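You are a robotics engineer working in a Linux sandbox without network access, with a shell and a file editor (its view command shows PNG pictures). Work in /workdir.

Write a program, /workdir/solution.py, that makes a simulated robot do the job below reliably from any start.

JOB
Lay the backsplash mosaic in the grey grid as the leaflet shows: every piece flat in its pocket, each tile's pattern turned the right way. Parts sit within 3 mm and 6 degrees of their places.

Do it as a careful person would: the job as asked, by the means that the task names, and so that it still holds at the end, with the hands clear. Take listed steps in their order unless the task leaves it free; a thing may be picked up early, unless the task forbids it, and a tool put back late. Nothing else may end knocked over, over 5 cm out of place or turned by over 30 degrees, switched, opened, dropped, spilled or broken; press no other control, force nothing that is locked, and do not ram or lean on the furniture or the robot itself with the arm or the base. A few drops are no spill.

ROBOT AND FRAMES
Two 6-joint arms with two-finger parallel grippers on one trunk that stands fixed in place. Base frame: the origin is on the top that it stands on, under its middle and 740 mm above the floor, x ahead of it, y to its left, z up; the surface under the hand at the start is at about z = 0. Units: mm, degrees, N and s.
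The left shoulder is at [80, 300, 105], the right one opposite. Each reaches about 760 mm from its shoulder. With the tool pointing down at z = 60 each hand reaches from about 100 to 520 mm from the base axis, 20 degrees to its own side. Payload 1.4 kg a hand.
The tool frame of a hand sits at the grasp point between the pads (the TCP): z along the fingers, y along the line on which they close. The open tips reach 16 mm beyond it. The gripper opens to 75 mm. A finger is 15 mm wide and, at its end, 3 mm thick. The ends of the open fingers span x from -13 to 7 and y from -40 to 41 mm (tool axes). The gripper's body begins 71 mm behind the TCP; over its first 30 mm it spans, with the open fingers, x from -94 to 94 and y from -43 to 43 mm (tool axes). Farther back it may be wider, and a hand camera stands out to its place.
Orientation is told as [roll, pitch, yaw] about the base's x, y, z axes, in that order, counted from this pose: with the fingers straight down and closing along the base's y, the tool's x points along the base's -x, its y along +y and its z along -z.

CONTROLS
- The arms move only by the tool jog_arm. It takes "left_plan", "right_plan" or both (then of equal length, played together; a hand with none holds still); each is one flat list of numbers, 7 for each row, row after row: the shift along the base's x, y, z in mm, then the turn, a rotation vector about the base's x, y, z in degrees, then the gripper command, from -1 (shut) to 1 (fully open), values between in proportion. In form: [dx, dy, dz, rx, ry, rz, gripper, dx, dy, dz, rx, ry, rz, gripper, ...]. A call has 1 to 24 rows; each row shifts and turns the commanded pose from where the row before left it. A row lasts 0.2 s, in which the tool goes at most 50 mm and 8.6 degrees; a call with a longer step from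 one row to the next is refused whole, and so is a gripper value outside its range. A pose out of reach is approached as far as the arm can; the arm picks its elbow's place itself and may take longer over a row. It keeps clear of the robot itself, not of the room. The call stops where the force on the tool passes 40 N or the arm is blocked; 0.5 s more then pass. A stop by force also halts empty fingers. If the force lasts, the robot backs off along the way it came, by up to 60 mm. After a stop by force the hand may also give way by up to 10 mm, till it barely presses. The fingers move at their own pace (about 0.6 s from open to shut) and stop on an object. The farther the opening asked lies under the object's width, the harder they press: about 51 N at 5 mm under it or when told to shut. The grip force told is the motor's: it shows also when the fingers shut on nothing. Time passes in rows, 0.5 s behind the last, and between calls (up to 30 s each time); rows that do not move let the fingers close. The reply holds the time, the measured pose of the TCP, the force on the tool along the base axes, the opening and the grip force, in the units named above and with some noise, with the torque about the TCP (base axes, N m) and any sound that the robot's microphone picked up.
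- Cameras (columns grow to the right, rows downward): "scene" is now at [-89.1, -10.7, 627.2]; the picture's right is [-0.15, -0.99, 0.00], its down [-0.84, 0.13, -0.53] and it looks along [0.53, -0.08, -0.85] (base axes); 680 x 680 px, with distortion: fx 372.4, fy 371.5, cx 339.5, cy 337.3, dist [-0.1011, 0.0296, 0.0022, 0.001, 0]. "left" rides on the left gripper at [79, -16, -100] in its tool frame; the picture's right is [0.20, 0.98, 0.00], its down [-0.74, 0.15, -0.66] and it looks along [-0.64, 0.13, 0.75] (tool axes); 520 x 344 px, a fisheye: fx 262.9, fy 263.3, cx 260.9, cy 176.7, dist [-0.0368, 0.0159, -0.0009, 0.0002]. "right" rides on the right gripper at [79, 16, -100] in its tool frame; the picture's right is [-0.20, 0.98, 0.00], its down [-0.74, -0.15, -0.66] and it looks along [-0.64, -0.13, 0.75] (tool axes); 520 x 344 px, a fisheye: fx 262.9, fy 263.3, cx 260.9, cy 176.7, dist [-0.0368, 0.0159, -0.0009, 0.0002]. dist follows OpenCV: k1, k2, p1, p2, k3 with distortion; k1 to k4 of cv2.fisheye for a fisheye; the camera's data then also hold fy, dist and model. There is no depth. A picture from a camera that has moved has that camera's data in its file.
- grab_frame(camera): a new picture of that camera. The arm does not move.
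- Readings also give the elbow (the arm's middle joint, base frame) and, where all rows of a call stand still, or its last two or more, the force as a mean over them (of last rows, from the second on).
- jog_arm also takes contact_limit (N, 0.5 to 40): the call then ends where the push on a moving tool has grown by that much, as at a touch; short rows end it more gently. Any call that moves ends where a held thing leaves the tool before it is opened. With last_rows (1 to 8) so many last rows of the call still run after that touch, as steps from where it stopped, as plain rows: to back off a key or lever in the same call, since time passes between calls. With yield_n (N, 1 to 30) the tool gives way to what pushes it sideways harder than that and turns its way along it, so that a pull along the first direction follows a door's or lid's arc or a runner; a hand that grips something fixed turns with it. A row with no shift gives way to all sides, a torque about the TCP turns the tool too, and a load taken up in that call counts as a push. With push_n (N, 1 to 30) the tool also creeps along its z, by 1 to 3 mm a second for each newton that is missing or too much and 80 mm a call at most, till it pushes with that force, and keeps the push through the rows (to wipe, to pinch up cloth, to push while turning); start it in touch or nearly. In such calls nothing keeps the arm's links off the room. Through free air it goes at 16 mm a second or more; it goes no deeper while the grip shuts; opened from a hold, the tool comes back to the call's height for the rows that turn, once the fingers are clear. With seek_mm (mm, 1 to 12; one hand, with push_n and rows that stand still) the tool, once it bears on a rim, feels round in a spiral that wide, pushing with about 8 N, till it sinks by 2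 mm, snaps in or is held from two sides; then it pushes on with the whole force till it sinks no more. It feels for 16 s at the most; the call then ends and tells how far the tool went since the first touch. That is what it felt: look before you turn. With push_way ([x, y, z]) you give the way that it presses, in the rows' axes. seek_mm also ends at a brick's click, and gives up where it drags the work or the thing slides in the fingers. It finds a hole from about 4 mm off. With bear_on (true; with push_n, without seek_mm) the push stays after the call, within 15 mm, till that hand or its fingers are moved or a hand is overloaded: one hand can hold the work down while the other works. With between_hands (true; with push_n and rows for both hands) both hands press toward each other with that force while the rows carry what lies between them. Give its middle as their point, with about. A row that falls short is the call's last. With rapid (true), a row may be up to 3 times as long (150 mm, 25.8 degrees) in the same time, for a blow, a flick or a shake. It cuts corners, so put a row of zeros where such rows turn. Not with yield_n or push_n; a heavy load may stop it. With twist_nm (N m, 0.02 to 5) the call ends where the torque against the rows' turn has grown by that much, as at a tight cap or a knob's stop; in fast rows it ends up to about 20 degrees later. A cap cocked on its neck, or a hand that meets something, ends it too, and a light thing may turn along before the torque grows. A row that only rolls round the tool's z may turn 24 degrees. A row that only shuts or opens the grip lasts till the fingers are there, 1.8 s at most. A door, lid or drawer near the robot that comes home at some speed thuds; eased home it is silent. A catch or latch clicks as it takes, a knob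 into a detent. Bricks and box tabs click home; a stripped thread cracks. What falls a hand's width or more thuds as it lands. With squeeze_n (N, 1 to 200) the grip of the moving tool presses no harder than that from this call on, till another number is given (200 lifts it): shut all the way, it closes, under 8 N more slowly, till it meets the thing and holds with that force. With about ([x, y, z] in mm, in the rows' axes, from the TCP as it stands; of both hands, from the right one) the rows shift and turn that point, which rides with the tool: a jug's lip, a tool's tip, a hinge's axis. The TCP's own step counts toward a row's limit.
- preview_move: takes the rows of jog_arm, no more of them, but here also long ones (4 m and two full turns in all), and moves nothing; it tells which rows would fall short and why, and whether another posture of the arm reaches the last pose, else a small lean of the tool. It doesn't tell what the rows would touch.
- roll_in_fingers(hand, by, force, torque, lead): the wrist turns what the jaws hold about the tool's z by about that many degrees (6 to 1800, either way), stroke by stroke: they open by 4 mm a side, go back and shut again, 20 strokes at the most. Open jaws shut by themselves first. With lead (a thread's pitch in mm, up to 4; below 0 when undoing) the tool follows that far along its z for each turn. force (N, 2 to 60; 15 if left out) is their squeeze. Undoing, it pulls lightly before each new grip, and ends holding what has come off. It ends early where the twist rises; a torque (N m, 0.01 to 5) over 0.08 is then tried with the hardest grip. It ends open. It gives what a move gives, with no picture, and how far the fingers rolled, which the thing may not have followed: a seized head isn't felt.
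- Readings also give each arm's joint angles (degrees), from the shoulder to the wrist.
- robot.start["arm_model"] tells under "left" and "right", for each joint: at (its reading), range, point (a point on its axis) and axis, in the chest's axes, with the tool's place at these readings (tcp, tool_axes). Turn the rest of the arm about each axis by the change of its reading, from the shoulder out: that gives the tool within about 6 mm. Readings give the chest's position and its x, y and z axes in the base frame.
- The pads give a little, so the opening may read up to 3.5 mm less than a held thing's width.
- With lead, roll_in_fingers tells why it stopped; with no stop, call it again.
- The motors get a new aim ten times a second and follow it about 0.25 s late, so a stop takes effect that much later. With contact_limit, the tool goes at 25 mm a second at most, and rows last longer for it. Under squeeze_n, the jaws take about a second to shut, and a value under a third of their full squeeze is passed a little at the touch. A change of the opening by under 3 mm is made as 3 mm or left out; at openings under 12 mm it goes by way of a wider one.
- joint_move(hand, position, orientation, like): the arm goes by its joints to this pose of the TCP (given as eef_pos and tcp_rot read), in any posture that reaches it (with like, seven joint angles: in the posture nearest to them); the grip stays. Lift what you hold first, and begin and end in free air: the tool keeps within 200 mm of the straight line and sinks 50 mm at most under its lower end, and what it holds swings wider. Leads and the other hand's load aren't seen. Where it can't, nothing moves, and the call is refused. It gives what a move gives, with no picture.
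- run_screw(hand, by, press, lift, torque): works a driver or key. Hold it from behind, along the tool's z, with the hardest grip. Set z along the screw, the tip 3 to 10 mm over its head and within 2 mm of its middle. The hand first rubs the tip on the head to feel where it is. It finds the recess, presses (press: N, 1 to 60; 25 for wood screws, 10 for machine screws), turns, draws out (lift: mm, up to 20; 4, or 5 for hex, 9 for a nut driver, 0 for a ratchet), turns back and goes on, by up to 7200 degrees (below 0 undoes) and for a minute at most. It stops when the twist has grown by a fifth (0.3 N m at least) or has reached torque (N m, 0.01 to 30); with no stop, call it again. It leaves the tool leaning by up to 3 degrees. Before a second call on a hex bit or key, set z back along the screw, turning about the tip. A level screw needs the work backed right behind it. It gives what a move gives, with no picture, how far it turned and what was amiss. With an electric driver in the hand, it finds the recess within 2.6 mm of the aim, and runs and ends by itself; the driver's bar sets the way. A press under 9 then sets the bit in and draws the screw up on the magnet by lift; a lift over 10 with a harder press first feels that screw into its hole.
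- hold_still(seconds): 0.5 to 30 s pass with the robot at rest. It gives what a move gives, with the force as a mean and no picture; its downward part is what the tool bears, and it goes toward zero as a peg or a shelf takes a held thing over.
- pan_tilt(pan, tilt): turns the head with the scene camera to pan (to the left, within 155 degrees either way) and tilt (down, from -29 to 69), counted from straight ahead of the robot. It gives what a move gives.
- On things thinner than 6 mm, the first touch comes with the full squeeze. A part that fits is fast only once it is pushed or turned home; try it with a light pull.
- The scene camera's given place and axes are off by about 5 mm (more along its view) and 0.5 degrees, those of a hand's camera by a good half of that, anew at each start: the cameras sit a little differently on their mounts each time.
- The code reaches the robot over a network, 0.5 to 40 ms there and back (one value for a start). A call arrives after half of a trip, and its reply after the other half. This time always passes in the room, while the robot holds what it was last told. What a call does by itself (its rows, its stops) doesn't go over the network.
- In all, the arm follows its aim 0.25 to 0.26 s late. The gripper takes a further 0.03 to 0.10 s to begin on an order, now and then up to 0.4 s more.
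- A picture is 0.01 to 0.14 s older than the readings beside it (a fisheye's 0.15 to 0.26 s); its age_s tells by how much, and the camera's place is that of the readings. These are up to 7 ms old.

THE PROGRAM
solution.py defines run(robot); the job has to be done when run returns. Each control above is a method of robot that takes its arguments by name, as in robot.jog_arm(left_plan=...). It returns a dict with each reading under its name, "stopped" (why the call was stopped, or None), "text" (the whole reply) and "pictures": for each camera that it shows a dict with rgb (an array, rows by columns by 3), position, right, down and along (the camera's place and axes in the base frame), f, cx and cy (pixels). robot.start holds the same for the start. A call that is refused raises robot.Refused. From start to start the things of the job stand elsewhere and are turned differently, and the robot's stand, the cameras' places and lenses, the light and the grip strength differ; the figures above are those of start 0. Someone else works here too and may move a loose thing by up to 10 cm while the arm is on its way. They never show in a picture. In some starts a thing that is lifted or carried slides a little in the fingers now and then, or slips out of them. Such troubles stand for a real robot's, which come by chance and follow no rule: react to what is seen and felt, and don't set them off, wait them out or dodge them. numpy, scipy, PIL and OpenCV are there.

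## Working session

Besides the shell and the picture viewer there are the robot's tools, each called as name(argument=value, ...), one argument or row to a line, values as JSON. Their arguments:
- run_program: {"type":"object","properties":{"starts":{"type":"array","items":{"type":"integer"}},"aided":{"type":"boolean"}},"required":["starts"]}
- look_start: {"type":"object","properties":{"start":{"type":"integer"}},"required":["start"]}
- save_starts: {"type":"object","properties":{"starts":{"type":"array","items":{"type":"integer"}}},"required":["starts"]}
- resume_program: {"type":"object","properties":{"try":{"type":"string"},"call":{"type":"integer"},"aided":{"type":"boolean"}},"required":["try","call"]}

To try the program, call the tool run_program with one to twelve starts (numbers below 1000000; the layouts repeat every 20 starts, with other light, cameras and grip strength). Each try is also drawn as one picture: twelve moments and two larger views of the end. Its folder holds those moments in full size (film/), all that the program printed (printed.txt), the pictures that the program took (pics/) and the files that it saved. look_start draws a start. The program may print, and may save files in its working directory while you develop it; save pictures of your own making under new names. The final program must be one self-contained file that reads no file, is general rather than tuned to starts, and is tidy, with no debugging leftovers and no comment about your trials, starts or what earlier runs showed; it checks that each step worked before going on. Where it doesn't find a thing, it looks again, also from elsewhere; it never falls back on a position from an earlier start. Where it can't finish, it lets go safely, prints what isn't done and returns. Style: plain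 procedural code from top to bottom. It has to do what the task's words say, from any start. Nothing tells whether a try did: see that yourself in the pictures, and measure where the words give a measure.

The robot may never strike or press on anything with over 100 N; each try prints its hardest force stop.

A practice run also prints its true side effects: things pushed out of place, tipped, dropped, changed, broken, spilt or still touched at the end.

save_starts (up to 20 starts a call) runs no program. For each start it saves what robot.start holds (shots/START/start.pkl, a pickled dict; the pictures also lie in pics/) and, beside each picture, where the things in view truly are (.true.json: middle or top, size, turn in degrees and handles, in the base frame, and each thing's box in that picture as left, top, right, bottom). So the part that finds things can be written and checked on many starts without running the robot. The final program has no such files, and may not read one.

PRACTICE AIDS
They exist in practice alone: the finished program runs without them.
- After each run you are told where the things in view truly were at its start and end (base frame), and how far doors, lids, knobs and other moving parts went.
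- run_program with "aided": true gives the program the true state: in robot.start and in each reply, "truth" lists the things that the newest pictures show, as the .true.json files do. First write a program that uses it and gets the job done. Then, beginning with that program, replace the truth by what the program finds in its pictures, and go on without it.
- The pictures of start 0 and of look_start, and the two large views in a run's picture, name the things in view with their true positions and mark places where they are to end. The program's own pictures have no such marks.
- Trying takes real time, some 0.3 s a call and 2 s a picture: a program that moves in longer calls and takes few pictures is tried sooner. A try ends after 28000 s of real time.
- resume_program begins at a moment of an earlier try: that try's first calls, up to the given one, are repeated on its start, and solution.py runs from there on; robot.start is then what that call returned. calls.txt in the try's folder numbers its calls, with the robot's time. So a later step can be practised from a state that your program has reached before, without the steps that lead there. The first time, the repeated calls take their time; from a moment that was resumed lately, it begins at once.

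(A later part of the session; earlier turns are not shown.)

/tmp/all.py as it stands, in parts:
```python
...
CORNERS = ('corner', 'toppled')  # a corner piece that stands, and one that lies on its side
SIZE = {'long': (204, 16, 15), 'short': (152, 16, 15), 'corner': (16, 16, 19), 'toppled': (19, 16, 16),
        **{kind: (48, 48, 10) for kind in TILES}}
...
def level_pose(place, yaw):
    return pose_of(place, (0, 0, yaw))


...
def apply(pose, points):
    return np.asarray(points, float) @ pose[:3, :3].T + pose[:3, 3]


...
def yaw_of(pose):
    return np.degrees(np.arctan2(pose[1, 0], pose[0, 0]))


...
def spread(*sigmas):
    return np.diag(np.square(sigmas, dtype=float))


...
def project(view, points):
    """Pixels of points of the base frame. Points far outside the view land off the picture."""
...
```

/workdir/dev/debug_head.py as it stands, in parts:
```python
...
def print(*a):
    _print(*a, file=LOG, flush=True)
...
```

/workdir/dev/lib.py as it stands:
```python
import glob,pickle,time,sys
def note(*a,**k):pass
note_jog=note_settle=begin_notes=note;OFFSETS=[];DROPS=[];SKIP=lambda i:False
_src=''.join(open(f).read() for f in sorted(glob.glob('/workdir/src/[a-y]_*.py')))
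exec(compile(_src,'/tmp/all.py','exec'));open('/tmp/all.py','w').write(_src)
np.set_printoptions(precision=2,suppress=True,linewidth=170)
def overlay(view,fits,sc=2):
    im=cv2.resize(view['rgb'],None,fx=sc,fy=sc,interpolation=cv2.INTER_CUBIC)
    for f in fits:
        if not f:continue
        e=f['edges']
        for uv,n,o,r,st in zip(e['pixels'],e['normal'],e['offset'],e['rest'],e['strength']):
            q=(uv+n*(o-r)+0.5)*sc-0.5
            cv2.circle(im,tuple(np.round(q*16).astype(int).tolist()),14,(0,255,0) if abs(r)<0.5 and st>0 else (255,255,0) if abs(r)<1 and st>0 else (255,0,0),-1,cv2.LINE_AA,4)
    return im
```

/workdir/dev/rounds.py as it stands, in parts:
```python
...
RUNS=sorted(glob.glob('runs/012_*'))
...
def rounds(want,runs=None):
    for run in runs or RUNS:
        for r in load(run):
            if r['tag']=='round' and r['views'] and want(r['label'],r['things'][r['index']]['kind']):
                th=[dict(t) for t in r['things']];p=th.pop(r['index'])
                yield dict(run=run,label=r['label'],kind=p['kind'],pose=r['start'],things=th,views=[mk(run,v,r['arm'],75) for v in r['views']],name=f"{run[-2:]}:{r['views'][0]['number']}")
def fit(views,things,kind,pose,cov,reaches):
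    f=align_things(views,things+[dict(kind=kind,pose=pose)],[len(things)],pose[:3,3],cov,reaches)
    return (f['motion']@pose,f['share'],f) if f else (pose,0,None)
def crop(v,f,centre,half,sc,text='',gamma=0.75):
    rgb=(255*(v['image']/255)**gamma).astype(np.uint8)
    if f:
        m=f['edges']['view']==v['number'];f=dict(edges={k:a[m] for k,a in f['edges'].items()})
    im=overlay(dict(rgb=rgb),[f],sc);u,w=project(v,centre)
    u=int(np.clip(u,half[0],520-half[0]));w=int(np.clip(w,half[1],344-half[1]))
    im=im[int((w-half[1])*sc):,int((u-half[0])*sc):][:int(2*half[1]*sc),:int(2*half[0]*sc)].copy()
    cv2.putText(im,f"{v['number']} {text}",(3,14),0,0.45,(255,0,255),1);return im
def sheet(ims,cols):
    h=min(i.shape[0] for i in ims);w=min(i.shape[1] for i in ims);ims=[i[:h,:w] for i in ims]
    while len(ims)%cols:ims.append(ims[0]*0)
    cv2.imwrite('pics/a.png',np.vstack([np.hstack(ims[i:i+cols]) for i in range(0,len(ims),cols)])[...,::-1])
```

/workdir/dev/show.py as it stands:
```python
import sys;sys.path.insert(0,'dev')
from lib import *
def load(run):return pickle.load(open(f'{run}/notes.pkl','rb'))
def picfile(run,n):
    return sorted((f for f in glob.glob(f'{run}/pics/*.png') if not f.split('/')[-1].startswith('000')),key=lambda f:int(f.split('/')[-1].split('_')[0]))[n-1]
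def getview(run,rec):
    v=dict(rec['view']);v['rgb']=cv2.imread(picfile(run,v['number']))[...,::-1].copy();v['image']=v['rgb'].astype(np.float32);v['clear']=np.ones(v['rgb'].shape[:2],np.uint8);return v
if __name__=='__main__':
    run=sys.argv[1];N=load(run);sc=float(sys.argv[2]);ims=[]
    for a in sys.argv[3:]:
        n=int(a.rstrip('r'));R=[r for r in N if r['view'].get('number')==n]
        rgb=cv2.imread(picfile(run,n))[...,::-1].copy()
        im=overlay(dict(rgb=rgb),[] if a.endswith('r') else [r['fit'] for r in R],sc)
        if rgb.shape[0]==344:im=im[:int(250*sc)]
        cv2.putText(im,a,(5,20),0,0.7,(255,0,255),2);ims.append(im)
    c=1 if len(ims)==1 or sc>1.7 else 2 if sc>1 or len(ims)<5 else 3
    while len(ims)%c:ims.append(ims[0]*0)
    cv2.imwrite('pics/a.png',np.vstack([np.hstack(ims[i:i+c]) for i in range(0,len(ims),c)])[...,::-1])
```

View /workdir/pics/a.png

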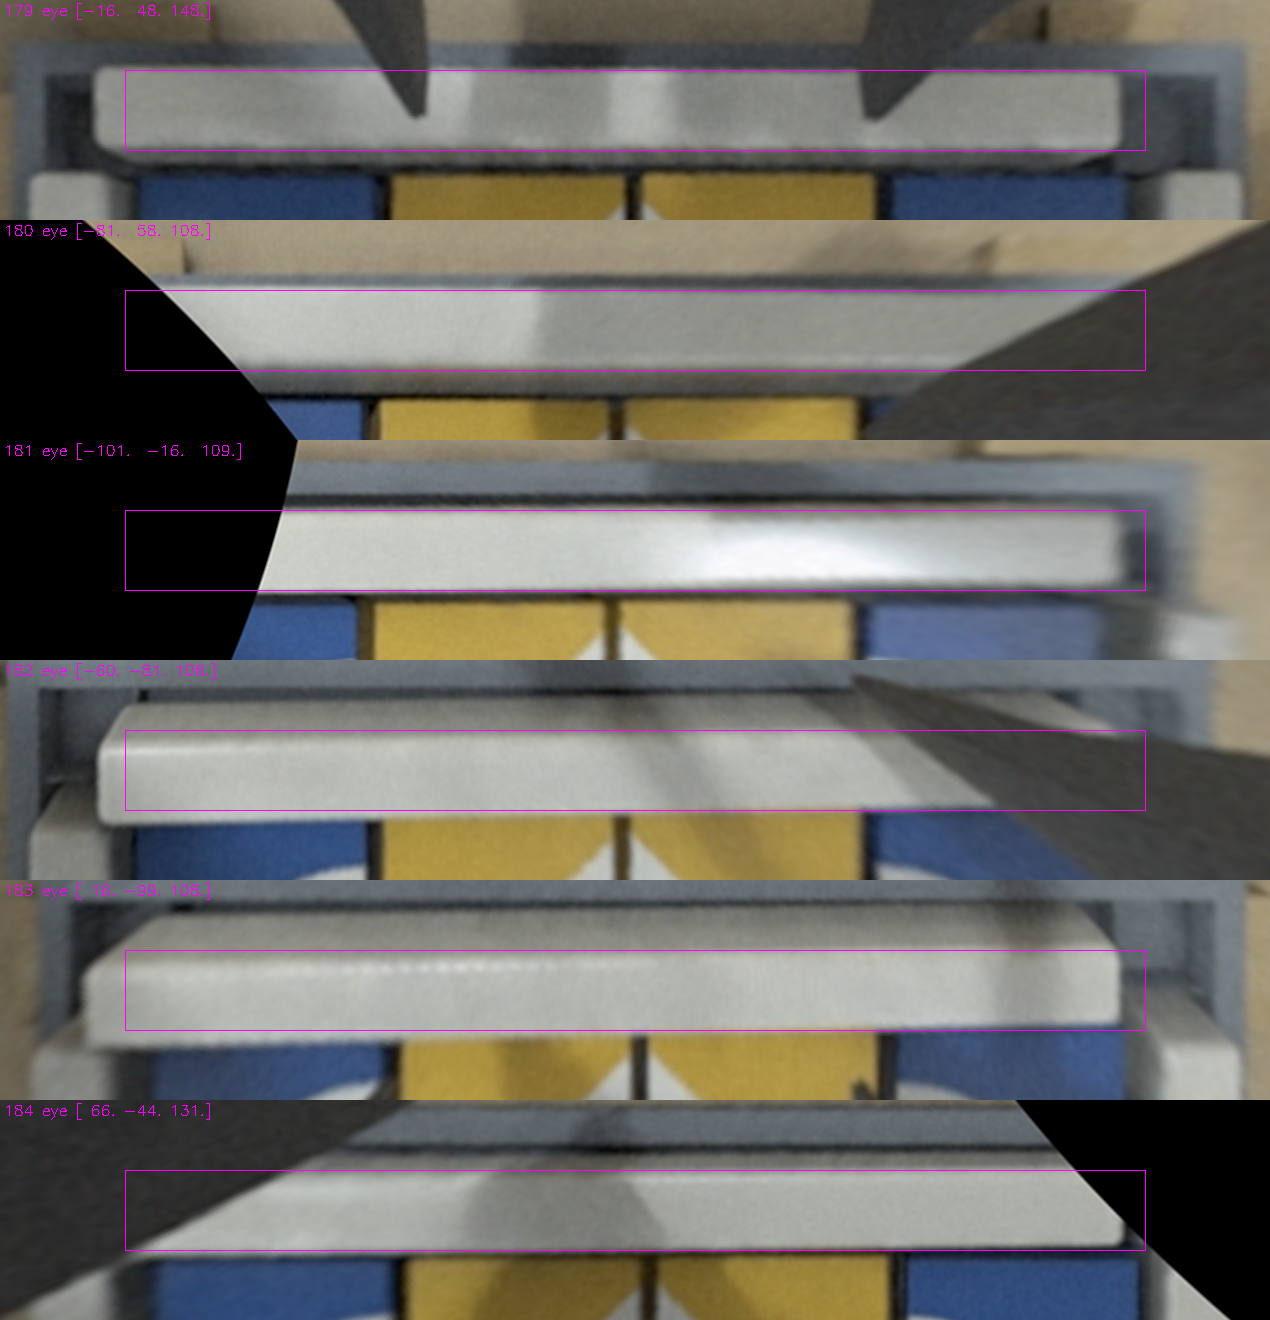

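```bash
cd /workdir && grep -v "settle" runs/012_start25/log.txt | sed -n '/long piece at (88, 0)/,/corner piece/p' | grep -v "grid" | cut -c1-170; python3 dev/show.py runs/012_start25 1.4 174 175 176 177 178 178r
```

```text
long piece at (88, 0) ('right', -7, 0, 16.1) [ 336. -508.] t 959.6 # 147
   locate long 0.81 1.0 [ 7.31 -2.1  -7.44  0.06  0.18 -0.24] 26.6 0.91 32.8
  ROUND loose long [149, 150, 151, 152, 153, 154] 0.7 [-4.67 -0.27  0.43 -0.11 -0.07  0.1 ] [ 336.01 -509.78   33.26]
long piece at (88, 0) ('right', -7, 0, 16.2) [ 336. -510.] t 987.3 # 154
   close 0.98 [ 2.82 -0.01 -2.58 -0.02 -0.13 -0.13] [ 338.82 -509.79   30.68] 0.1
   hand True 0.77 [-0.31 -0.07 -0.49  0.01 -0.26 -0.  ] gap 15.2
   hand False 0.86 [ 0.04 -0.01 -0.01  0.02 -0.08  0.04] gap 15.2
   hand False 0.95 [-0.18  0.04  0.01 -0.04  0.08 -0.1 ] gap 15.2
   servo [-1.09  0.03] [1.11 0.19] [6.91 6.96 6.41 6.45] 6.0
   hand False 1.0 [-0.09  0.04  0.02 -0.03  0.07 -0.07] gap 15.2
   servo [-0.32  0.68] [0.33 0.81] [6.15 6.12 5.53 5.5 ] 5.9
  ROUND placed long [160, 161, 162, 163, 164, 165] 0.98 [-0.44 -2.46  0.77 -1.12  0.01 -0.53] [ 425.33 -117.31   31.77]
long piece at (-88, 0) ('left', -14, 0, 11.5) [337. 278.] t 1060.2 # 165
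   locate long 0.82 1.0 [10.55  2.5  -6.5   0.01  0.87  0.15] 27.5 0.88 32.7
  ROUND loose long [167, 168, 169, 170, 171, 172, 173] 0.66 [-5.67 -0.06  0.12  0.09 -0.16 -0.35] [338.67 280.68  32.83]
long piece at (-88, 0) ('left', -14, 0, 11.4) [339. 281.] t 1096.6 # 173
   close 0.94 [ 2.99 -0.47 -1.42 -0.02 -0.2   0.09] [341.66 280.21  31.41] 0.2
   hand True 0.82 [-0.63  0.06 -0.61  0.25  0.61  0.36] gap 15.2
   hand False 0.85 [ 0.41  0.13 -0.02 -0.18 -0.08 -0.23] gap 15.2
   hand False 0.9 [-0.07  0.04 -0.04  0.06  0.3   0.09] gap 15.2
   servo [0.71 0.24] [0.75 0.69] [5.18 5.12 3.44 3.38] 5
   hand False 0.91 [-0.04  0.02 -0.02  0.1   0.44  0.13] gap 15.2
   servo [-0.73  0.67] [0.76 1.12] [4.29 4.24 4.01 3.95] 5
  ROUND placed long [179, 180, 181, 182, 183, 184] 0.93 [ 0.    4.27  1.29  1.11 -0.27 -0.24] [ 249.77 -109.77   32.29]
corner piece at (88, 114) ('left', -14, 0, 25.4) [473.  38.] t 1155.6 # 184
```

View /workdir/pics/a.png

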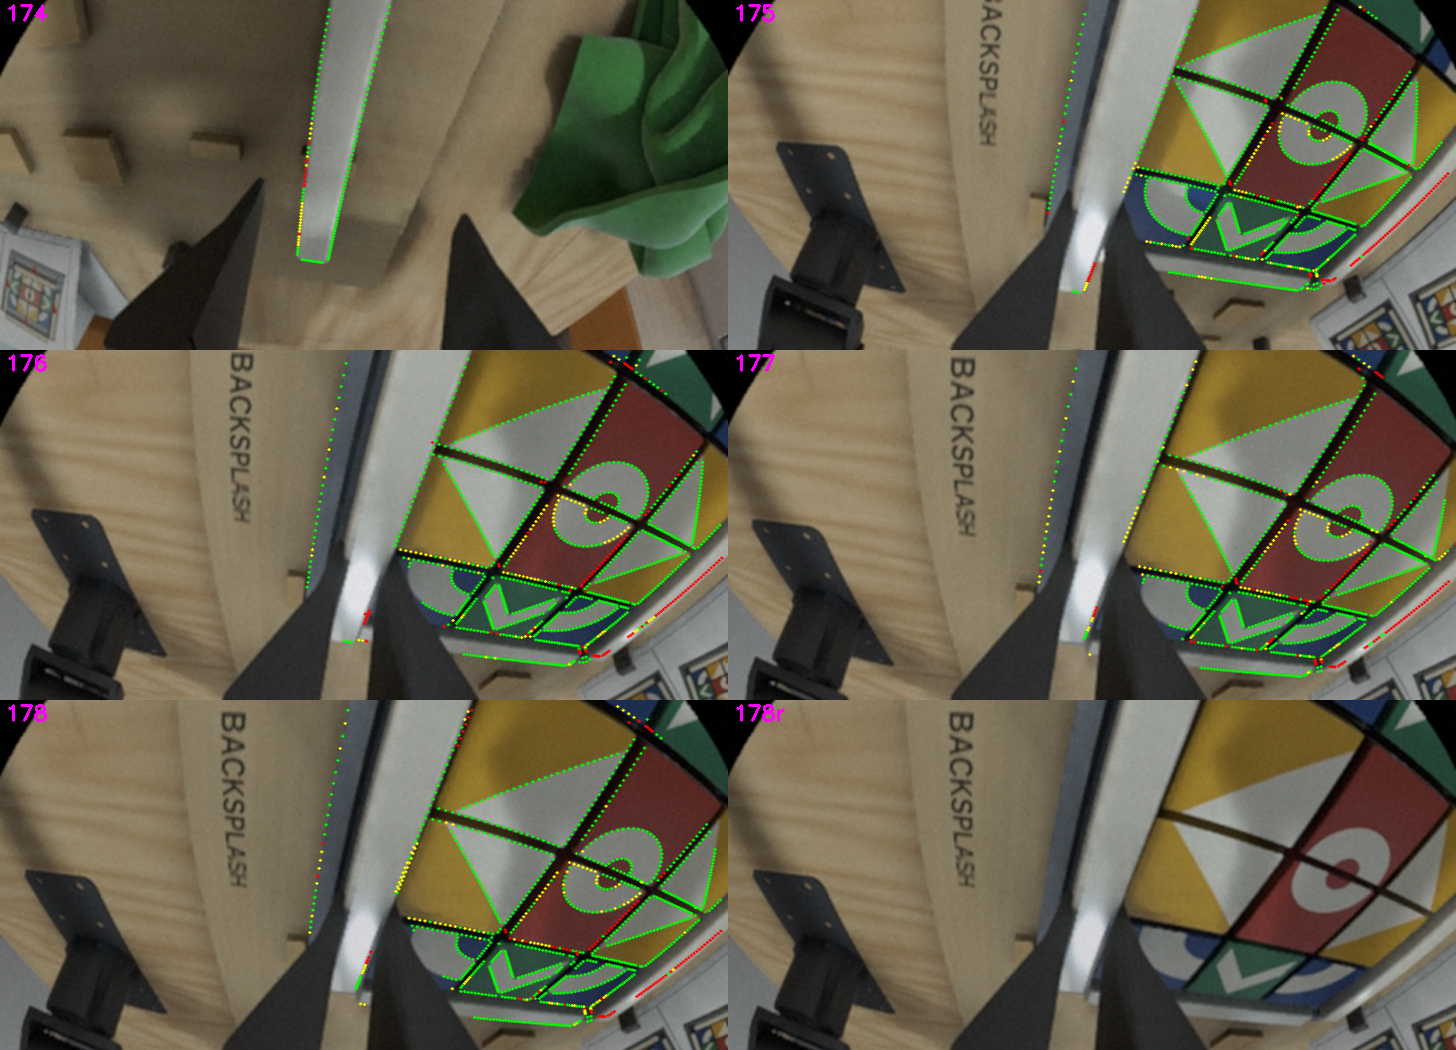

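```bash
cd /workdir && cat > dev/x7.py <<'E'
import sys;sys.path.insert(0,'dev')
from rounds import *
names=sys.argv[3:];half=int(sys.argv[1]);sc=float(sys.argv[2]);ims=[]
def wire(im,v,p,kind,o,sc):
    x,y,z=SIZE[kind];C=np.array([(i*x/2,j*y/2,-k*z) for k in(0,1) for i,j in((1,1),(-1,1),(-1,-1),(1,-1))])
    U=(project(v,apply(p,C))-o+0.5)*sc-0.5
    for a,b in[(i,(i+1)%4) for i in range(4)]+[(i,i+4) for i in range(4)]+[(4+i,4+(i+1)%4) for i in range(4)]:
        for t in np.linspace(0,1,9):cv2.circle(im,tuple(np.round((U[a]+t*(U[b]-U[a]))*16).astype(int).tolist()),12,(255,60,60) if b<4 else (60,255,60),-1,cv2.LINE_AA,4)
if __name__=='__main__':
  for c in rounds(lambda l,k:k in CORNERS,[r for r in RUNS if any(n[:2]==r[-2:] for n in names)]):
    if c['name'] in names:
        V=[v for v in c['views'] if v['located']]
        p=level_pose(np.r_[c['pose'][:2,3],round(c['pose'][2,3])],yaw_of(c['pose']))
        p,sh,f=fit(V,c['things'],'corner',p,spread(4,4,.01,.01,.01,8),(8,5,3,2,2));row=[]
        for v in V[:6]:
            im=crop(v,None,p[:3,3]-(0,0,8),(half,half),sc,c['name'],0.6);u,w=project(v,p[:3,3]-(0,0,8))
            wire(im,v,p,'corner',np.array([int(np.clip(u,half,520-half))-half,int(np.clip(w,half,344-half))-half]),sc);row.append(im)
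        ims+=row+[row[0]*0]*(6-len(row))
  sheet(ims,6)
E
python3 dev/x7.py 26 5 25:186 25:217 43:210 40:265
```

```text
(no output)
```

View /workdir/pics/a.png

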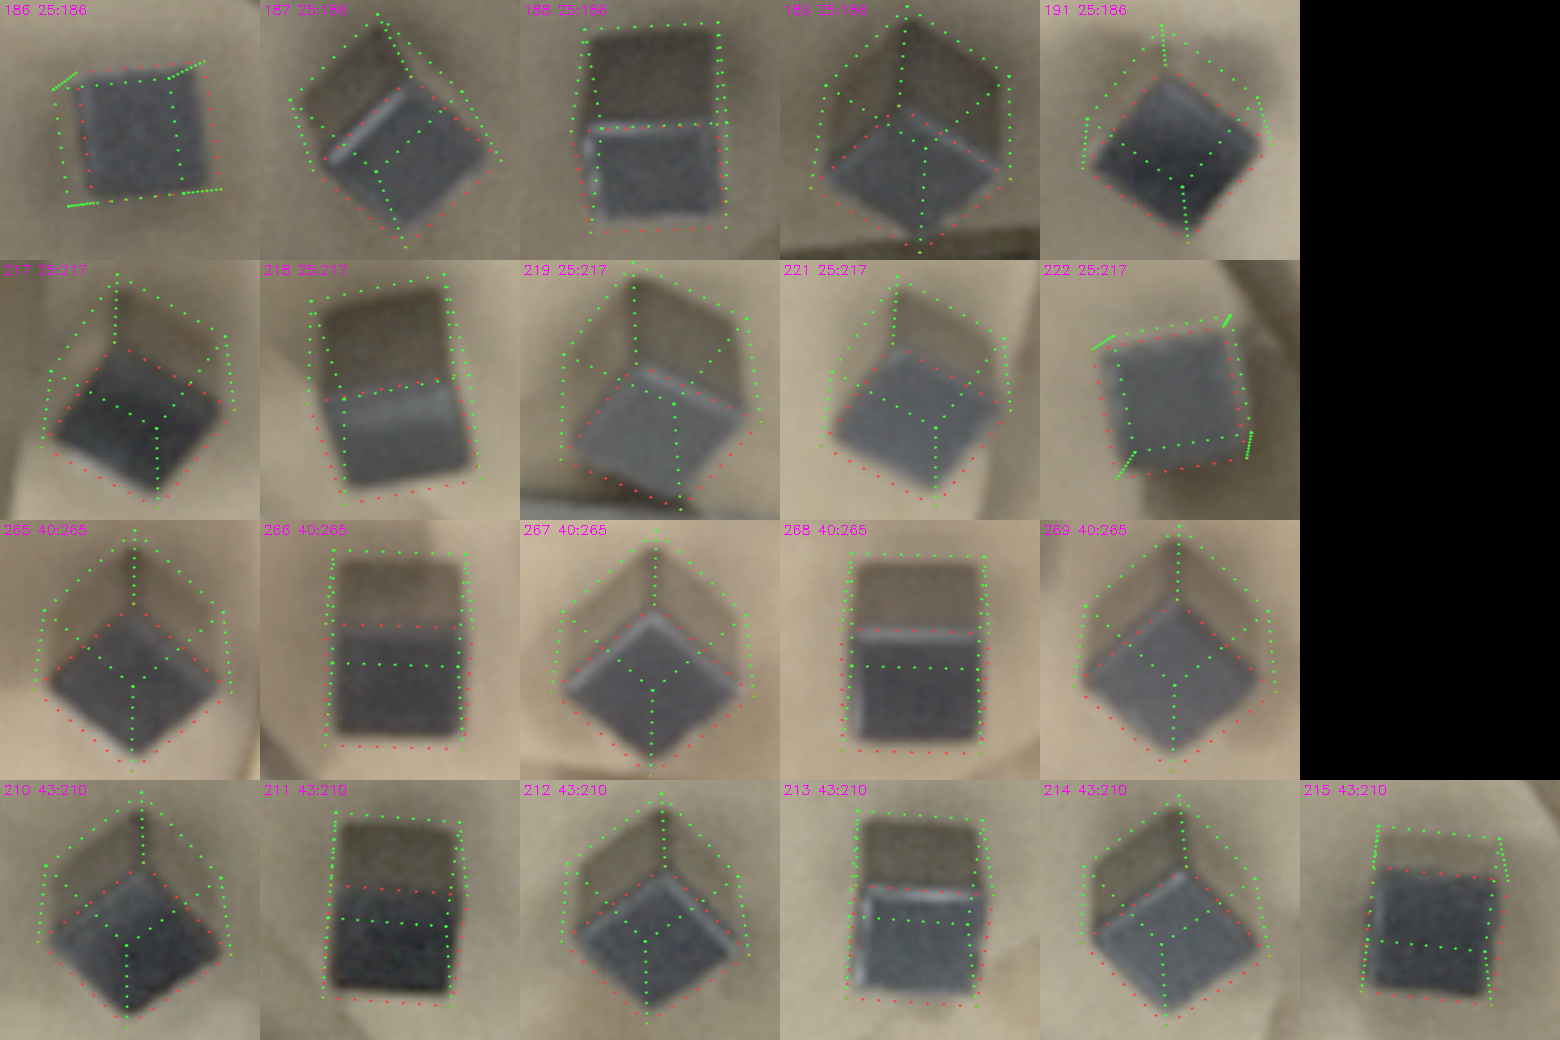

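```bash
cd /workdir && python3 - <<'E'
import re,glob,numpy as np
np.set_printoptions(precision=2,suppress=True,linewidth=170)
for run in sorted(glob.glob('runs/01[12]_*')):
    L=open(run+'/log.txt').read().splitlines();z=[];zc=[];big=[];cur=None
    for l in L:
        m=re.match(r'(\w+) piece at',l)
        if m:cur=m.group(1)
        m=re.match(r'   locate (blue|red|green|yellow) \S+ \S+ \[.*\] (\S+) ',l)
        if m and abs(float(m.group(2))-29)<5:z.append(float(m.group(2))-29)
        m=re.match(r'   hand (\w+) (\S+) \[(.*)\]',l)
        if m:
            d=np.array(m.group(3).split(),float)
            if np.abs(d[:3]).max()>1.3 or np.abs(d[3:]).max()>2:big.append((cur,m.group(1),m.group(2),d))
    print(run,np.array(z))
    for b in big[:7]:print('     ',*b)
E
```

```text
runs/011_start21 [ 0.5  0.1 -1.2 -0.5 -0.1  0.  -1.3  0.1  1.6 -1.4 -1.6 -0.3]
      short True 1.0 [ 0.48  0.67 -2.07 -0.17  0.04 -0.22]
      long True 0.77 [-0.1  -0.7  -2.95  0.11  0.5  -0.17]
      long True 1.0 [ 0.02  0.44  1.64 -0.06  0.17 -0.07]
      long True 0.97 [-0.09  0.42  1.53 -0.07 -0.84  0.33]
      corner True 0.79 [ 1.54 -0.1   0.64  0.07 -0.51 -0.01]
      corner True 0.56 [ 1.56 -0.01  0.71  0.01 -0.07 -0.01]
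      long True 0.78 [-0.38  0.45  1.49 -0.17 -0.63  0.26]
runs/011_start22 [-0.2 -0.2 -1.2 -0.1  0.3 -0.6 -1.3  0.4  0.  -0.5 -0.4 -1.  -1. ]
      corner True 0.97 [-2.2   0.01 -0.88 -0.02  0.12  0.01]
      corner True 0.92 [ 1.59 -0.07  0.14  0.04 -0.79 -0.01]
      corner False 0.6 [ 2.31  0.06  0.27 -0.03 -0.17  0.01]
      corner False 0.61 [ 2.29  0.01  0.24 -0.01 -0.14  0.  ]
      corner False 0.58 [ 2.29  0.    0.23 -0.   -0.13  0.  ]
      corner True 0.47 [ 2.26 -0.    0.86  0.   -0.09  0.  ]
runs/011_start23 [-0.4 -0.7 -1.9  0.6  0.6 -1.2 -0.9  0.2  0.3 -0.7 -0.8  0.1]
      corner True 0.6 [ 1.95  0.03  0.84 -0.02 -0.19  0.01]
runs/011_start30 [-0.4 -0.4 -0.8 -1.4  0.5  0.1  1.   0.6  0.  -1.3 -1.7  0.1]
      corner True 0.84 [-1.82 -0.05 -1.13  0.01 -0.81 -0.01]
      corner True 0.73 [ 1.91 -0.17  0.03  0.08 -0.32 -0.03]
runs/012_start21 [-0.3 -0.1 -1.2 -1.   0.   0.3  0.3  0.1  0.9 -1.2 -0.9 -0.5]
      short True 1.0 [-0.96  0.26 -1.57  0.12  0.8   0.45]
runs/012_start25 [ 0.2 -0.1 -1.   0.2  0.8 -0.3 -0.1 -0.2  0.6 -0.8  3.9 -0.1]
      red True 0.91 [ 1.4   0.05 -0.36 -0.1  -0.16  0.09]
runs/012_start40 [ 0.3  0.  -0.6 -0.8 -0.5  0.9 -0.2  0.   0.2 -0.2 -0.7 -0.4 -1.1]
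      red True 0.85 [ 1.38 -0.03 -0.62 -0.22 -0.28  0.15]
      blue True 0.95 [ 1.75 -0.13  0.98  0.02 -0.01  0.11]
      long True 0.83 [ 0.24  0.4   1.71  0.01 -0.7   0.23]
      corner False 0.38 [-2.01  0.   -0.28  0.    0.15 -0.  ]
runs/012_start43 [ 0.2 -0.8 -0.8  0.4 -1.2 -0.9 -0.2 -1.2  0.4 -0.6 -1.1  0.2]
      blue True 0.85 [ 1.33 -0.18  0.08  0.11  0.14 -0.01]
      corner True 0.97 [-1.39 -0.12  0.01  0.08  0.42 -0.01]
```

```bash
cd /workdir && grep "survey\|^grid" runs/012_start21/log.txt | grep -v "blue\|red\|green\|yellow"; grep -h "STOP\|REFUSED\|preview\|NO PLAN\|PUT BACK" runs/012_*/log.txt | cut -c1-260; cat dev/t6.py
```

```text
grid [ 291.81 -165.23   16.  ] -0.17062326253354576 leaflet 0.7078651685393258 [187.84 -16.45 -15.99]
  survey corner 0.93 [408. 177.] -30
  survey corner 0.87 [ 431. -394.] -45
  survey corner 0.85 [438.   1.] -15
  survey short 0.84 [290. 180.] 0
  survey corner 0.77 [ 465. -458.] -60
  survey long 0.77 [290. 228.] 0
  survey short 0.6 [ 311. -555.] 0
   preview ('right', 0, 90, 4.7) right hand would fall short: row 13 (row 13: the arm would meet the robot's body; short by 31.0 mm and 0.0 degrees; no clear posture reaches the last pose from here; it does with the tool turned by [0
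   preview ('right', 0, 90, 4.4) right hand would fall short: row 13 (row 13: the arm would meet the robot's body; short by 31.0 mm and 0.0 degrees; no clear posture reaches the last pose from here; it does with the tool turned by [0
   preview ('right', 0, 0, 4.4) right hand would fall short: row 8, 9, 10, 11, 12, 13 (row 8: the arm would meet the robot's body; short by 9.0 mm and 19.0 degrees; another posture of the arm reaches the last pose)
   preview ('right', 7, 90, 5.3) right hand would fall short: row 13 (row 13: the arm would meet the robot's body; short by 16.0 mm and 0.0 degrees; no clear posture reaches the last pose from here; it does with the tool turned by [0
   PUT BACK
   preview ('right', -14, 90, 8.8) right hand would fall short: row 13 (row 13: the arm would meet the robot's body; short by 37.0 mm and 0.0 degrees; no clear posture reaches the last pose from here; it does with the tool turned by [-
   STOP stopped in row 5 (right hand): the force on the tool passed its limit at 44 N (the reading [] [ 0.37  1.41  2.59 -3.63  0.52  0.25] [ 202.16 -283.7    63.64] 14.8 [-0.7, 0.6, 5.7]
   STOP stopped in row 7 (right hand): the force on the tool passed its limit at 45 N (the reading [] [ 0.01  1.21  2.72 -4.14  0.58  0.05] [ 200.28 -283.62   63.71] 14.6 [-0.6, -0.5, 5.1]
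   STOP stopped in row 6 (right hand): the force on the tool passed its limit at 45 N (the reading [] [ 0.28  1.34  2.63 -4.43  0.81  0.53] [ 199.16 -283.75   63.51] 14.8 [0.2, -0.5, 5.7]
   PUT BACK
   STOP stopped in row 3 (left hand): the held thing left the tool; the commanded pose is now the  [] [ 0.01 -0.46  0.37 -0.04 -0.06 -0.25] [354.72 131.06  70.23] 36.8 [0.7, -0.3, -1.6]
   preview ('right', 0, 270, 8.1) right hand would fall short: row 13 (row 13: the arm would meet the robot's body; short by 38.0 mm and 0.0 degrees; no clear posture reaches the last pose from here; it does with the tool turned by [-
   preview ('right', -7, 270, 9.3) right hand would fall short: row 13 (row 13: the arm would meet the robot's body; short by 35.0 mm and 0.0 degrees; no clear posture reaches the last pose from here; it does with the tool turned by [-
   preview ('right', 7, 270, 9.7) right hand would fall short: row 13 (row 13: the arm would meet the robot's body; short by 33.0 mm and 0.0 degrees; no clear posture reaches the last pose from here; it does with the tool turned by [-
   preview ('right', 0, 0, 8.6) right hand would fall short: row 13 (row 13: the arm would meet the robot's body; short by 46.0 mm and 0.0 degrees; no clear posture reaches the last pose from here; it does with the tool turned by [0
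   preview ('right', 7, 0, 9.6) right hand would fall short: row 13 (row 13: the arm would meet the robot's body; short by 46.0 mm and 3.0 degrees; no clear posture reaches the last pose from here; it does with the tool turned by [0
   preview ('right', -7, 0, 10.1) right hand would fall short: row 13 (row 13: the arm would meet the robot's body; short by 38.0 mm and 0.0 degrees; no clear posture reaches the last pose from here; it does with the tool turned by [0
   PUT BACK
   STOP stopped in row 12 (right hand): the held thing left the tool; the commanded pose is now th [] [ 6.1   6.61 -9.78  3.38 -0.26  5.81] [250.74 -32.35  67.5 ] 0.0 [-1.9, -1.9, -0.9]
   preview ('right', 0, 180, 5.8) right hand would fall short: row 13 (row 13: the arm would meet the robot's body; short by 38.0 mm and 0.0 degrees; no clear posture reaches the last pose from here; it does with the tool turned by [1
   preview ('right', 0, 90, 6.3) right hand would fall short: row 13 (row 13: the arm would meet the robot's body; short by 28.0 mm and 0.0 degrees; no clear posture reaches the last pose from here; it does with the tool turned by [0
   preview ('right', 7, 180, 7.0) right hand would fall short: row 13 (row 13: the arm would meet the robot's body; short by 18.0 mm and 0.0 degrees; no clear posture reaches the last pose from here; it does with the tool turned by [0
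   preview ('right', 0, 90, 4.2) right hand would fall short: row 13 (row 13: the arm would meet the robot's body; short by 28.0 mm and 0.0 degrees; no clear posture reaches the last pose from here; it does with the tool turned by [0
   STOP None ["right hand out of reach, approached as far as the arm can: row 4 (row 4: the arm would meet the robot's body; short by 5.0 mm and 0.0 degrees)"] [ 0.44  0.76  2.08 -3.07  0.03 -1.  ] [ 182.9  -331.98   65.04] 74.6 [-0.4, -0.1, 0.5]
   STOP None ["right hand out of reach, approached as far as the arm can: row 1 (row 1: the arm would meet the robot's body; short by 2.0 mm and 3.0 degrees)"] [  4.56 -15.24   5.09   5.7    5.68  55.4 ] [ 182.67 -331.8    64.56] 74.6 [0.5, -0.1, 0.9]
   STOP None ["right hand out of reach, approached as far as the arm can: row 2 (row 2: the arm would meet the robot's body; short by 2.0 mm and 3.0 degrees)"] [ 6.98 -4.98  0.75 -0.58  5.61  7.86] [ 183.05 -331.75   64.37] 74.6 [0.2, -1.8, 0.8]
   preview ('right', 0, 90, 4.2) right hand would fall short: row 13 (row 13: the arm would meet the robot's body; short by 35.0 mm and 0.0 degrees; no clear posture reaches the last pose from here; it does with the tool turned by [0
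   preview ('right', 7, 90, 5.3) right hand would fall short: row 13 (row 13: the arm would meet the robot's body; short by 21.0 mm and 0.0 degrees; no clear posture reaches the last pose from here; it does with the tool turned by [0
   preview ('right', -7, 90, 5.5) right hand would fall short: row 13 (row 13: the arm would meet the robot's body; short by 42.0 mm and 0.0 degrees; no clear posture reaches the last pose from here; it does with the tool turned by [0
   STOP stopped in row 3 (right hand): the held thing left the tool; the commanded pose is now the [] [ 0.25 -0.26 -0.03  0.58  0.25  0.95] [ 314.74 -404.11   72.62] 0.0 [0.9, -0.9, -1.6]
   PUT BACK
   PUT BACK
   STOP None [] [ 0.13 -0.47  0.66  6.32  0.41 -4.13] [ 497.56 -349.51   71.83] 75.0 [11.7, -0.1, 1.2]
   PUT BACK
   STOP stopped in row 3 (right hand): the force on the tool passed its limit at 44 N (the reading [] [-0.16  2.77  1.24 -4.53  0.03  0.31] [ 445.93 -342.51   35.25] 15.0 [-7.4, 2.3, 13.8]
   STOP None [] [-0.24 -3.64  5.92 -0.66  0.11 -3.02] [434.85  30.59  63.79] 74.6 [0.8, -1.2, -1.1]
   preview ('right', 0, 0, 6.7) right hand would fall short: row 12, 13 (row 12: the arm would meet the robot's body; short by 1.0 mm and 4.0 degrees; no clear posture reaches the last pose from here; it does with the tool turned by
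   preview ('right', 0, 0, 6.6) right hand would fall short: row 13 (row 13: the arm would meet the robot's body; short by 47.0 mm and 1.0 degrees; no clear posture reaches the last pose from here; it does with the tool turned by [-
   preview ('right', 0, 180, 7.5) right hand would fall short: row 13 (row 13: the arm would meet the robot's body; short by 31.0 mm and 0.0 degrees; no clear posture reaches the last pose from here; it does with the tool turned by [-
   preview ('right', 7, 0, 7.5) right hand would fall short: row 13 (row 13: the arm would meet the robot's body; short by 46.0 mm and 1.0 degrees; no clear posture reaches the last pose from here; it does with the tool turned by [-
   preview ('right', -7, 0, 7.7) right hand would fall short: row 13 (row 13: the arm would meet the robot's body; short by 47.0 mm and 2.0 degrees; no clear posture reaches the last pose from here; it does with the tool turned by [-
   preview ('right', 7, 180, 8.1) right hand would fall short: row 13 (row 13: the arm would meet the robot's body; short by 29.0 mm and 0.0 degrees; no clear posture reaches the last pose from here; it does with the tool turned by [-
   preview ('right', 0, 90, 5.6) right hand would fall short: row 12, 13 (row 12: the arm would meet the robot's body; short by 2.0 mm and 3.0 degrees; no clear posture reaches the last pose from here; it does with the tool turned by
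   preview ('right', 7, 90, 6.5) right hand would fall short: row 13 (row 13: the arm would meet the robot's body; short by 29.0 mm and 0.0 degrees; no clear posture reaches the last pose from here; it does with the tool turned by [-
   preview ('right', -7, 90, 6.9) right hand would fall short: row 11, 12, 13 (row 11: the arm would meet the robot's body; short by 6.0 mm and 8.0 degrees; no clear posture reaches the last pose from here; it does with the tool turne
   preview ('right', 0, 90, 4.2) right hand would fall short: row 12, 13 (row 12: the arm would meet the robot's body; short by 3.0 mm and 3.0 degrees; no clear posture reaches the last pose from here; it does with the tool turned by
   preview ('right', 0, 0, 4.7) right hand would fall short: row 11, 12, 13 (row 11: the arm would meet the robot's body; short by 1.0 mm and 4.0 degrees; no clear posture reaches the last pose from here; it does with the tool turne
   preview ('right', 7, 90, 5.1) right hand would fall short: row 13 (row 13: the arm would meet the robot's body; short by 29.0 mm and 0.0 degrees; no clear posture reaches the last pose from here; it does with the tool turned by [-
   preview ('right', -7, 90, 5.7) right hand would fall short: row 11, 12, 13 (row 11: the arm would meet the robot's body; short by 8.0 mm and 10.0 degrees; no clear posture reaches the last pose from here; it does with the tool turn
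   preview ('right', 7, 0, 5.7) right hand would fall short: row 12, 13 (row 12: the arm would meet the robot's body; short by 8.0 mm and 21.0 degrees; no clear posture reaches the last pose from here; it does with the tool turned b
   preview ('right', -7, 0, 6.1) right hand would fall short: row 11, 12, 13 (row 11: the arm would meet the robot's body; short by 2.0 mm and 5.0 degrees; no clear posture reaches the last pose from here; it does with the tool turne
   preview ('right', 14, 90, 8.1) right hand would fall short: row 13 (row 13: the arm would meet the robot's body; short by 5.0 mm and 0.0 degrees; no clear posture reaches the last pose from here; it does with the tool turned by [-1
   preview ('right', 14, 0, 8.8) right hand would fall short: row 12, 13 (row 12: the arm would meet the robot's body; short by 6.0 mm and 18.0 degrees; no clear posture reaches the last pose from here; it does with the tool turned b
   preview ('right', -14, 90, 9.3) right hand would fall short: row 10, 11, 12, 13 (row 10: the arm would meet the robot's body; short by 9.0 mm and 9.0 degrees; no clear posture reaches the last pose from here)
   preview ('right', -14, 0, 9.6) right hand would fall short: row 11, 12, 13 (row 11: the arm would meet the robot's body; short by 3.0 mm and 6.0 degrees; no clear posture reaches the last pose from here; it does with the tool turne
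   STOP stopped in row 22 (right hand): the arm was blocked (hand on something outside); the comma [] [  4.68  -6.63  14.1   -6.84   9.61 -16.74] [ 449.29 -380.61   73.7 ] 75.0 [-1.7, -0.6, -0.9]
   STOP None ["left hand out of reach, approached as far as the arm can: row 7 (row 7: the arm would meet the robot's body; short by 1.0 mm and 5.0 degrees)"] [  7.25 -26.    34.28 -29.74  10.16 -51.83] [165.06   0.46  63.97] 75.0 [0.1, -3.4, -0.4]
   STOP None ["right hand out of reach, approached as far as the arm can: row 8 (row 8: the arm would meet the robot's body; short by 0.0 mm and 4.0 degrees)"] [ 23.02   6.77  -1.94   8.84   5.51 -76.66] [ 190.85 -225.95   63.79] 75.0 [-1.1, -0.4, -1.1]
   STOP None ["right hand out of reach, approached as far as the arm can: row 1 (row 1: the arm would meet the robot's body; short by 3.0 mm and 4.0 degrees)"] [ 15.16   4.76  -2.44   8.67  -1.33 -78.6 ] [ 190.73 -225.72   63.82] 75.0 [-1.7, 0.3, -1.6]
   STOP None ["right hand out of reach, approached as far as the arm can: row 1 (row 1: the arm would meet the robot's body; short by 3.0 mm and 3.0 degrees)"] [  8.18  11.58  -6.65   6.6   -1.19 -40.6 ] [ 190.85 -225.72   63.81] 75.0 [-1.7, -1.5, -0.7]
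   STOP None ["right hand out of reach, approached as far as the arm can: row 8 (row 8: the arm would meet the robot's body; short by 0.0 mm and 5.0 degrees)"] [-5.46 -8.79  5.32  0.04 -5.89 13.23] [ 197.82 -226.24   67.14] 75.0 [1.0, 1.2, 0.3]
   STOP None [] [-0.11 -3.16  6.43 -1.59 -0.35  0.65] [ 287.94 -101.31  119.3 ] 75.0 [-1.7, 4.3, -1.6]
import sys;sys.path.insert(0,'dev')
import lib
from lib import *
import builtins
def setup(s,quiet=True):
    st=pickle.load(open(f'shots/{s}/start.pkl','rb'))
    job=dict(arms=[make_arm(st,n) for n in('left','right')],things=[],doubts=[],spots=[])
    def hv(job):
        view=view_of(st['pictures']['scene'])
        if job['things']:
            fit = align_things([view], job['things'], landmarks(job), view['pose'][:3, 3],spread(6, 6, 6, 0.6, 0.6, 0.6), (8, 5, 3, 2));view['pose'] = inverse(fit['motion']) @ view['pose']
        yield view
    lib.head_views=hv
    if quiet:lib.print=lambda *a:0
    assert find_grid(job);grid=job['things'][0]['pose']
    job['pockets']=[dict(kind=kind,name=f'{kind} piece at ({x}, {y})',piece=None,pose=grid@level_pose((x,y,SIZE[kind][2]),yaw)) for step in STEPS for kind,x,y,yaw in step]
    collect(job,next(hv(job)))
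    for a in job['arms']:a['ready']=True
    return job
if __name__=='__main__':
  for s in map(int,sys.argv[1:]):
    t=time.time();job=setup(s);t1=time.time();out=[];G=job['things'][0]['pose']
    for p in job['pockets']:
        if not loose(job,p['kind']):out.append('none');continue
        pl=direct_plans(job,p)
        if not pl:out.append('NOPLAN '+p['kind']+str([apply(inverse(G),x['pose'][:3,3])[:2].round() for x in loose(job,p['kind'])]));continue
        pl=pl[0];out.append('%s%d:%.0f'%(pl['tag'][0][0],pl['tag'][1],pl['tag'][3]));pc=pl['piece'];pc['pose']=pl['target'];pc['pocket']=p;p['piece']=pc
    print(s,round(t1-t),round(time.time()-t1),' '.join(out))
```

```bash
cd /workdir && grep -v "grid" runs/012_start40/log.txt | sed -n '/long piece at (-88, 0)/,/corner piece/p' | cut -c1-170 | head -70
```

```text
long piece at (-88, 0) ('left', -7, 0, 4.0) [287. 333.] t 1375.4 # 200
   locate long 0.86 1.0 [ 5.06  2.33 -4.62 -0.09  0.33  0.09] 29.4 1.0 32.6
  ROUND loose long [202, 203, 204, 205, 206, 207, 208] 0.81 [-2.   -0.18  0.47  0.07 -0.37  0.41] [286.93 334.94  33.12]
long piece at (-88, 0) ('left', -7, 0, 4.0) [287. 335.] t 1409.9 # 208
   close 1.0 [ 2.48 -0.73 -1.71 -0.03 -0.13 -0.58] [289.41 334.21  31.41] 0.3
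      settle [ 2.05  2.18 -0.11  0.44 -0.24 -1.1 ] [-0.16 -0.55  0.65 -0.5  -0.16 -0.3 ]
      settle [ 0.67  1.68  0.45  0.36  0.06 -1.02] [-0.19 -0.46  0.56 -0.61 -0.07 -0.46]
      settle [ 0.37  0.71 -0.59  0.27 -0.14 -0.73] [-0.22 -0.37  0.42 -0.52  0.01 -0.66]
      settle [ 0.67  0.81  1.32  0.17 -0.14 -0.84] [-0.19 -0.38  0.5  -0.67  0.08 -0.86]
      settle [-0.21  0.11  0.04  0.09 -0.03 -0.35] [-0.2  -0.42  0.38 -0.59  0.08 -1.  ]
   hand True 0.76 [-0.24  0.33 -1.18  0.03  0.61  0.21] gap 15.2
   hand False 0.95 [-0.16  0.01 -0.04  0.03  0.05  0.08] gap 15.2
      settle [-1.46  3.6  -0.16  0.3  -0.06 -0.56] [-0.18 -0.47  0.43 -0.6   0.1  -1.  ]
      settle [-1.18  3.47  0.86  0.3   0.12 -0.29] [-0.13 -0.63  0.59 -0.7   0.12 -1.  ]
      settle [-0.68  3.62 -1.27  0.29 -0.15 -0.65] [-0.12 -0.83  0.79 -0.64  0.08 -1.  ]
      settle [-1.09  3.63 -2.67  0.2   0.14 -0.59] [-0.1  -1.    0.99 -0.84  0.14 -1.  ]
      settle [-1.17  3.89 -1.46  0.7   0.13 -0.6 ] [-0.1  -1.    1.   -1.    0.04 -1.  ]
   hand True 0.77 [-0.35 -0.1   0.02  0.08  0.06  0.2 ] gap 15.2
   hand False 0.89 [ 0.1   0.03 -0.   -0.02  0.   -0.05] gap 15.2
      settle [-1.54  3.9  -1.78  0.79  0.09 -0.51] [-0.1  -1.    1.   -1.    0.04 -1.  ]
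   hand True 0.95 [-0.54 -0.14  0.    0.14  0.15  0.33] gap 15.2
   hand False 0.88 [ 0.21  0.11 -0.04 -0.08 -0.1  -0.17] gap 15.2
      settle [-1.32  3.35 -1.44  0.52  0.02 -0.31] [-0.1  -1.    1.   -1.    0.04 -1.  ]
      settle [-0.95  3.55 -2.6   0.62  0.22 -0.24] [-0.06 -1.    1.   -1.    0.08 -1.  ]
      settle [-0.66  3.96 -2.7   0.62  0.11 -0.13] [-0.07 -1.    1.   -1.    0.04 -1.  ]
   PUT BACK
   examine long 0.96 [-3.27 -3.01  2.17 -3.14  0.04  0.48] [286.14 331.21  33.58] 3.1 [216, 217, 218] [True, False, False]
long piece at (-88, 0) ('left', -7, 0, 4.0) [286. 331.] t 1493.7 # 218
   close 1.0 [ 0.25  0.03  0.08  0.07 -0.08 -0.14] [286.39 331.23  33.66] 3.1
      settle [ 1.11  1.23  0.64  0.1   0.38 -0.51] [-0.07 -1.    1.   -1.    0.04 -1.  ]
      settle [ 0.91  1.49 -0.28  0.    0.28 -0.33] [-0.12 -0.84  0.84 -0.84  0.05 -1.  ]
      settle [ 0.6   1.01 -0.2   0.    0.18 -0.42] [-0.24 -0.64  0.64 -0.71  0.01 -1.  ]
      settle [-0.   -0.02  0.15  0.21 -0.02 -0.5 ] [-0.32 -0.48  0.49 -0.63 -0.03 -1.  ]
   hand True 0.79 [-0.28  0.06 -0.37  0.1   0.53  0.3 ] gap 15.2
   hand False 0.95 [-0.14  0.01 -0.03  0.03  0.09  0.09] gap 15.2
      settle [-1.93  3.61  0.56  0.07 -0.03 -0.59] [-0.24 -0.5   0.5  -0.63  0.05 -1.  ]
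   hand True 0.73 [-0.6  -0.15 -0.03  0.17  0.26  0.4 ] gap 15.2
   slid? 0.93 [-8.44 -0.57 -0.25  0.11  3.71  0.08]
   hand False 0.93 [-0.01 -0.07  0.05  0.01 -0.1   0.  ] gap 15.2
      settle [-1.94 -1.15 -0.67 -0.73 -0.05 -0.58] [-0.24 -0.5   0.5  -0.63  0.05 -1.  ]
      settle [-1.98  1.03 -1.44 -0.33  0.13 -0.33] [-0.15 -0.66  0.66 -0.79 -0.05 -1.  ]
      settle [-0.8   0.71 -0.52 -0.23  0.04 -0.41] [-0.09 -0.86  0.86 -0.99 -0.18 -1.  ]
      settle [ 0.06  3.44 -3.52  0.56 -0.16 -0.48] [-0.08 -1.    1.   -1.   -0.28 -1.  ]
   hand True 0.87 [ 0.48  0.13 -0.01  0.    0.76  0.02] gap 15.2
   hand False 0.91 [ 0.07  0.02 -0.   -0.    0.11 -0.  ] gap 15.2
      settle [-0.25  0.55 -1.58  0.05 -0.12 -0.17] [-0.08 -1.    1.   -1.   -0.28 -1.  ]
      settle [ 0.01  2.34 -1.72  0.14  0.09 -0.42] [-0.05 -1.    1.   -1.   -0.24 -1.  ]
      settle [-0.27  1.84 -1.43  0.14 -0.01 -0.5 ] [-0.11 -1.    1.   -1.   -0.33 -1.  ]
      settle [ 0.04  2.06 -1.54  0.25 -0.52 -0.09] [-0.12 -1.    1.   -1.   -0.37 -1.  ]
      settle [ 0.21  2.84 -2.06  0.44 -0.11 -0.38] [-0.05 -1.    1.   -1.   -0.17 -1.  ]
      settle [-0.27  2.56 -2.39  0.34 -0.11 -0.48] [-0.07 -1.    1.   -1.   -0.11 -1.  ]
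   PUT BACK
   examine long 0.95 [-8.41 -2.61 -0.9   6.49  0.26  1.1 ] [277.97 328.63  32.76] 3.4 [226, 227, 228] [True, False, False]
corner piece at (88, 114) ('left', 0, 90, 18.8) [407. 234.] t 1576.5 # 228
```

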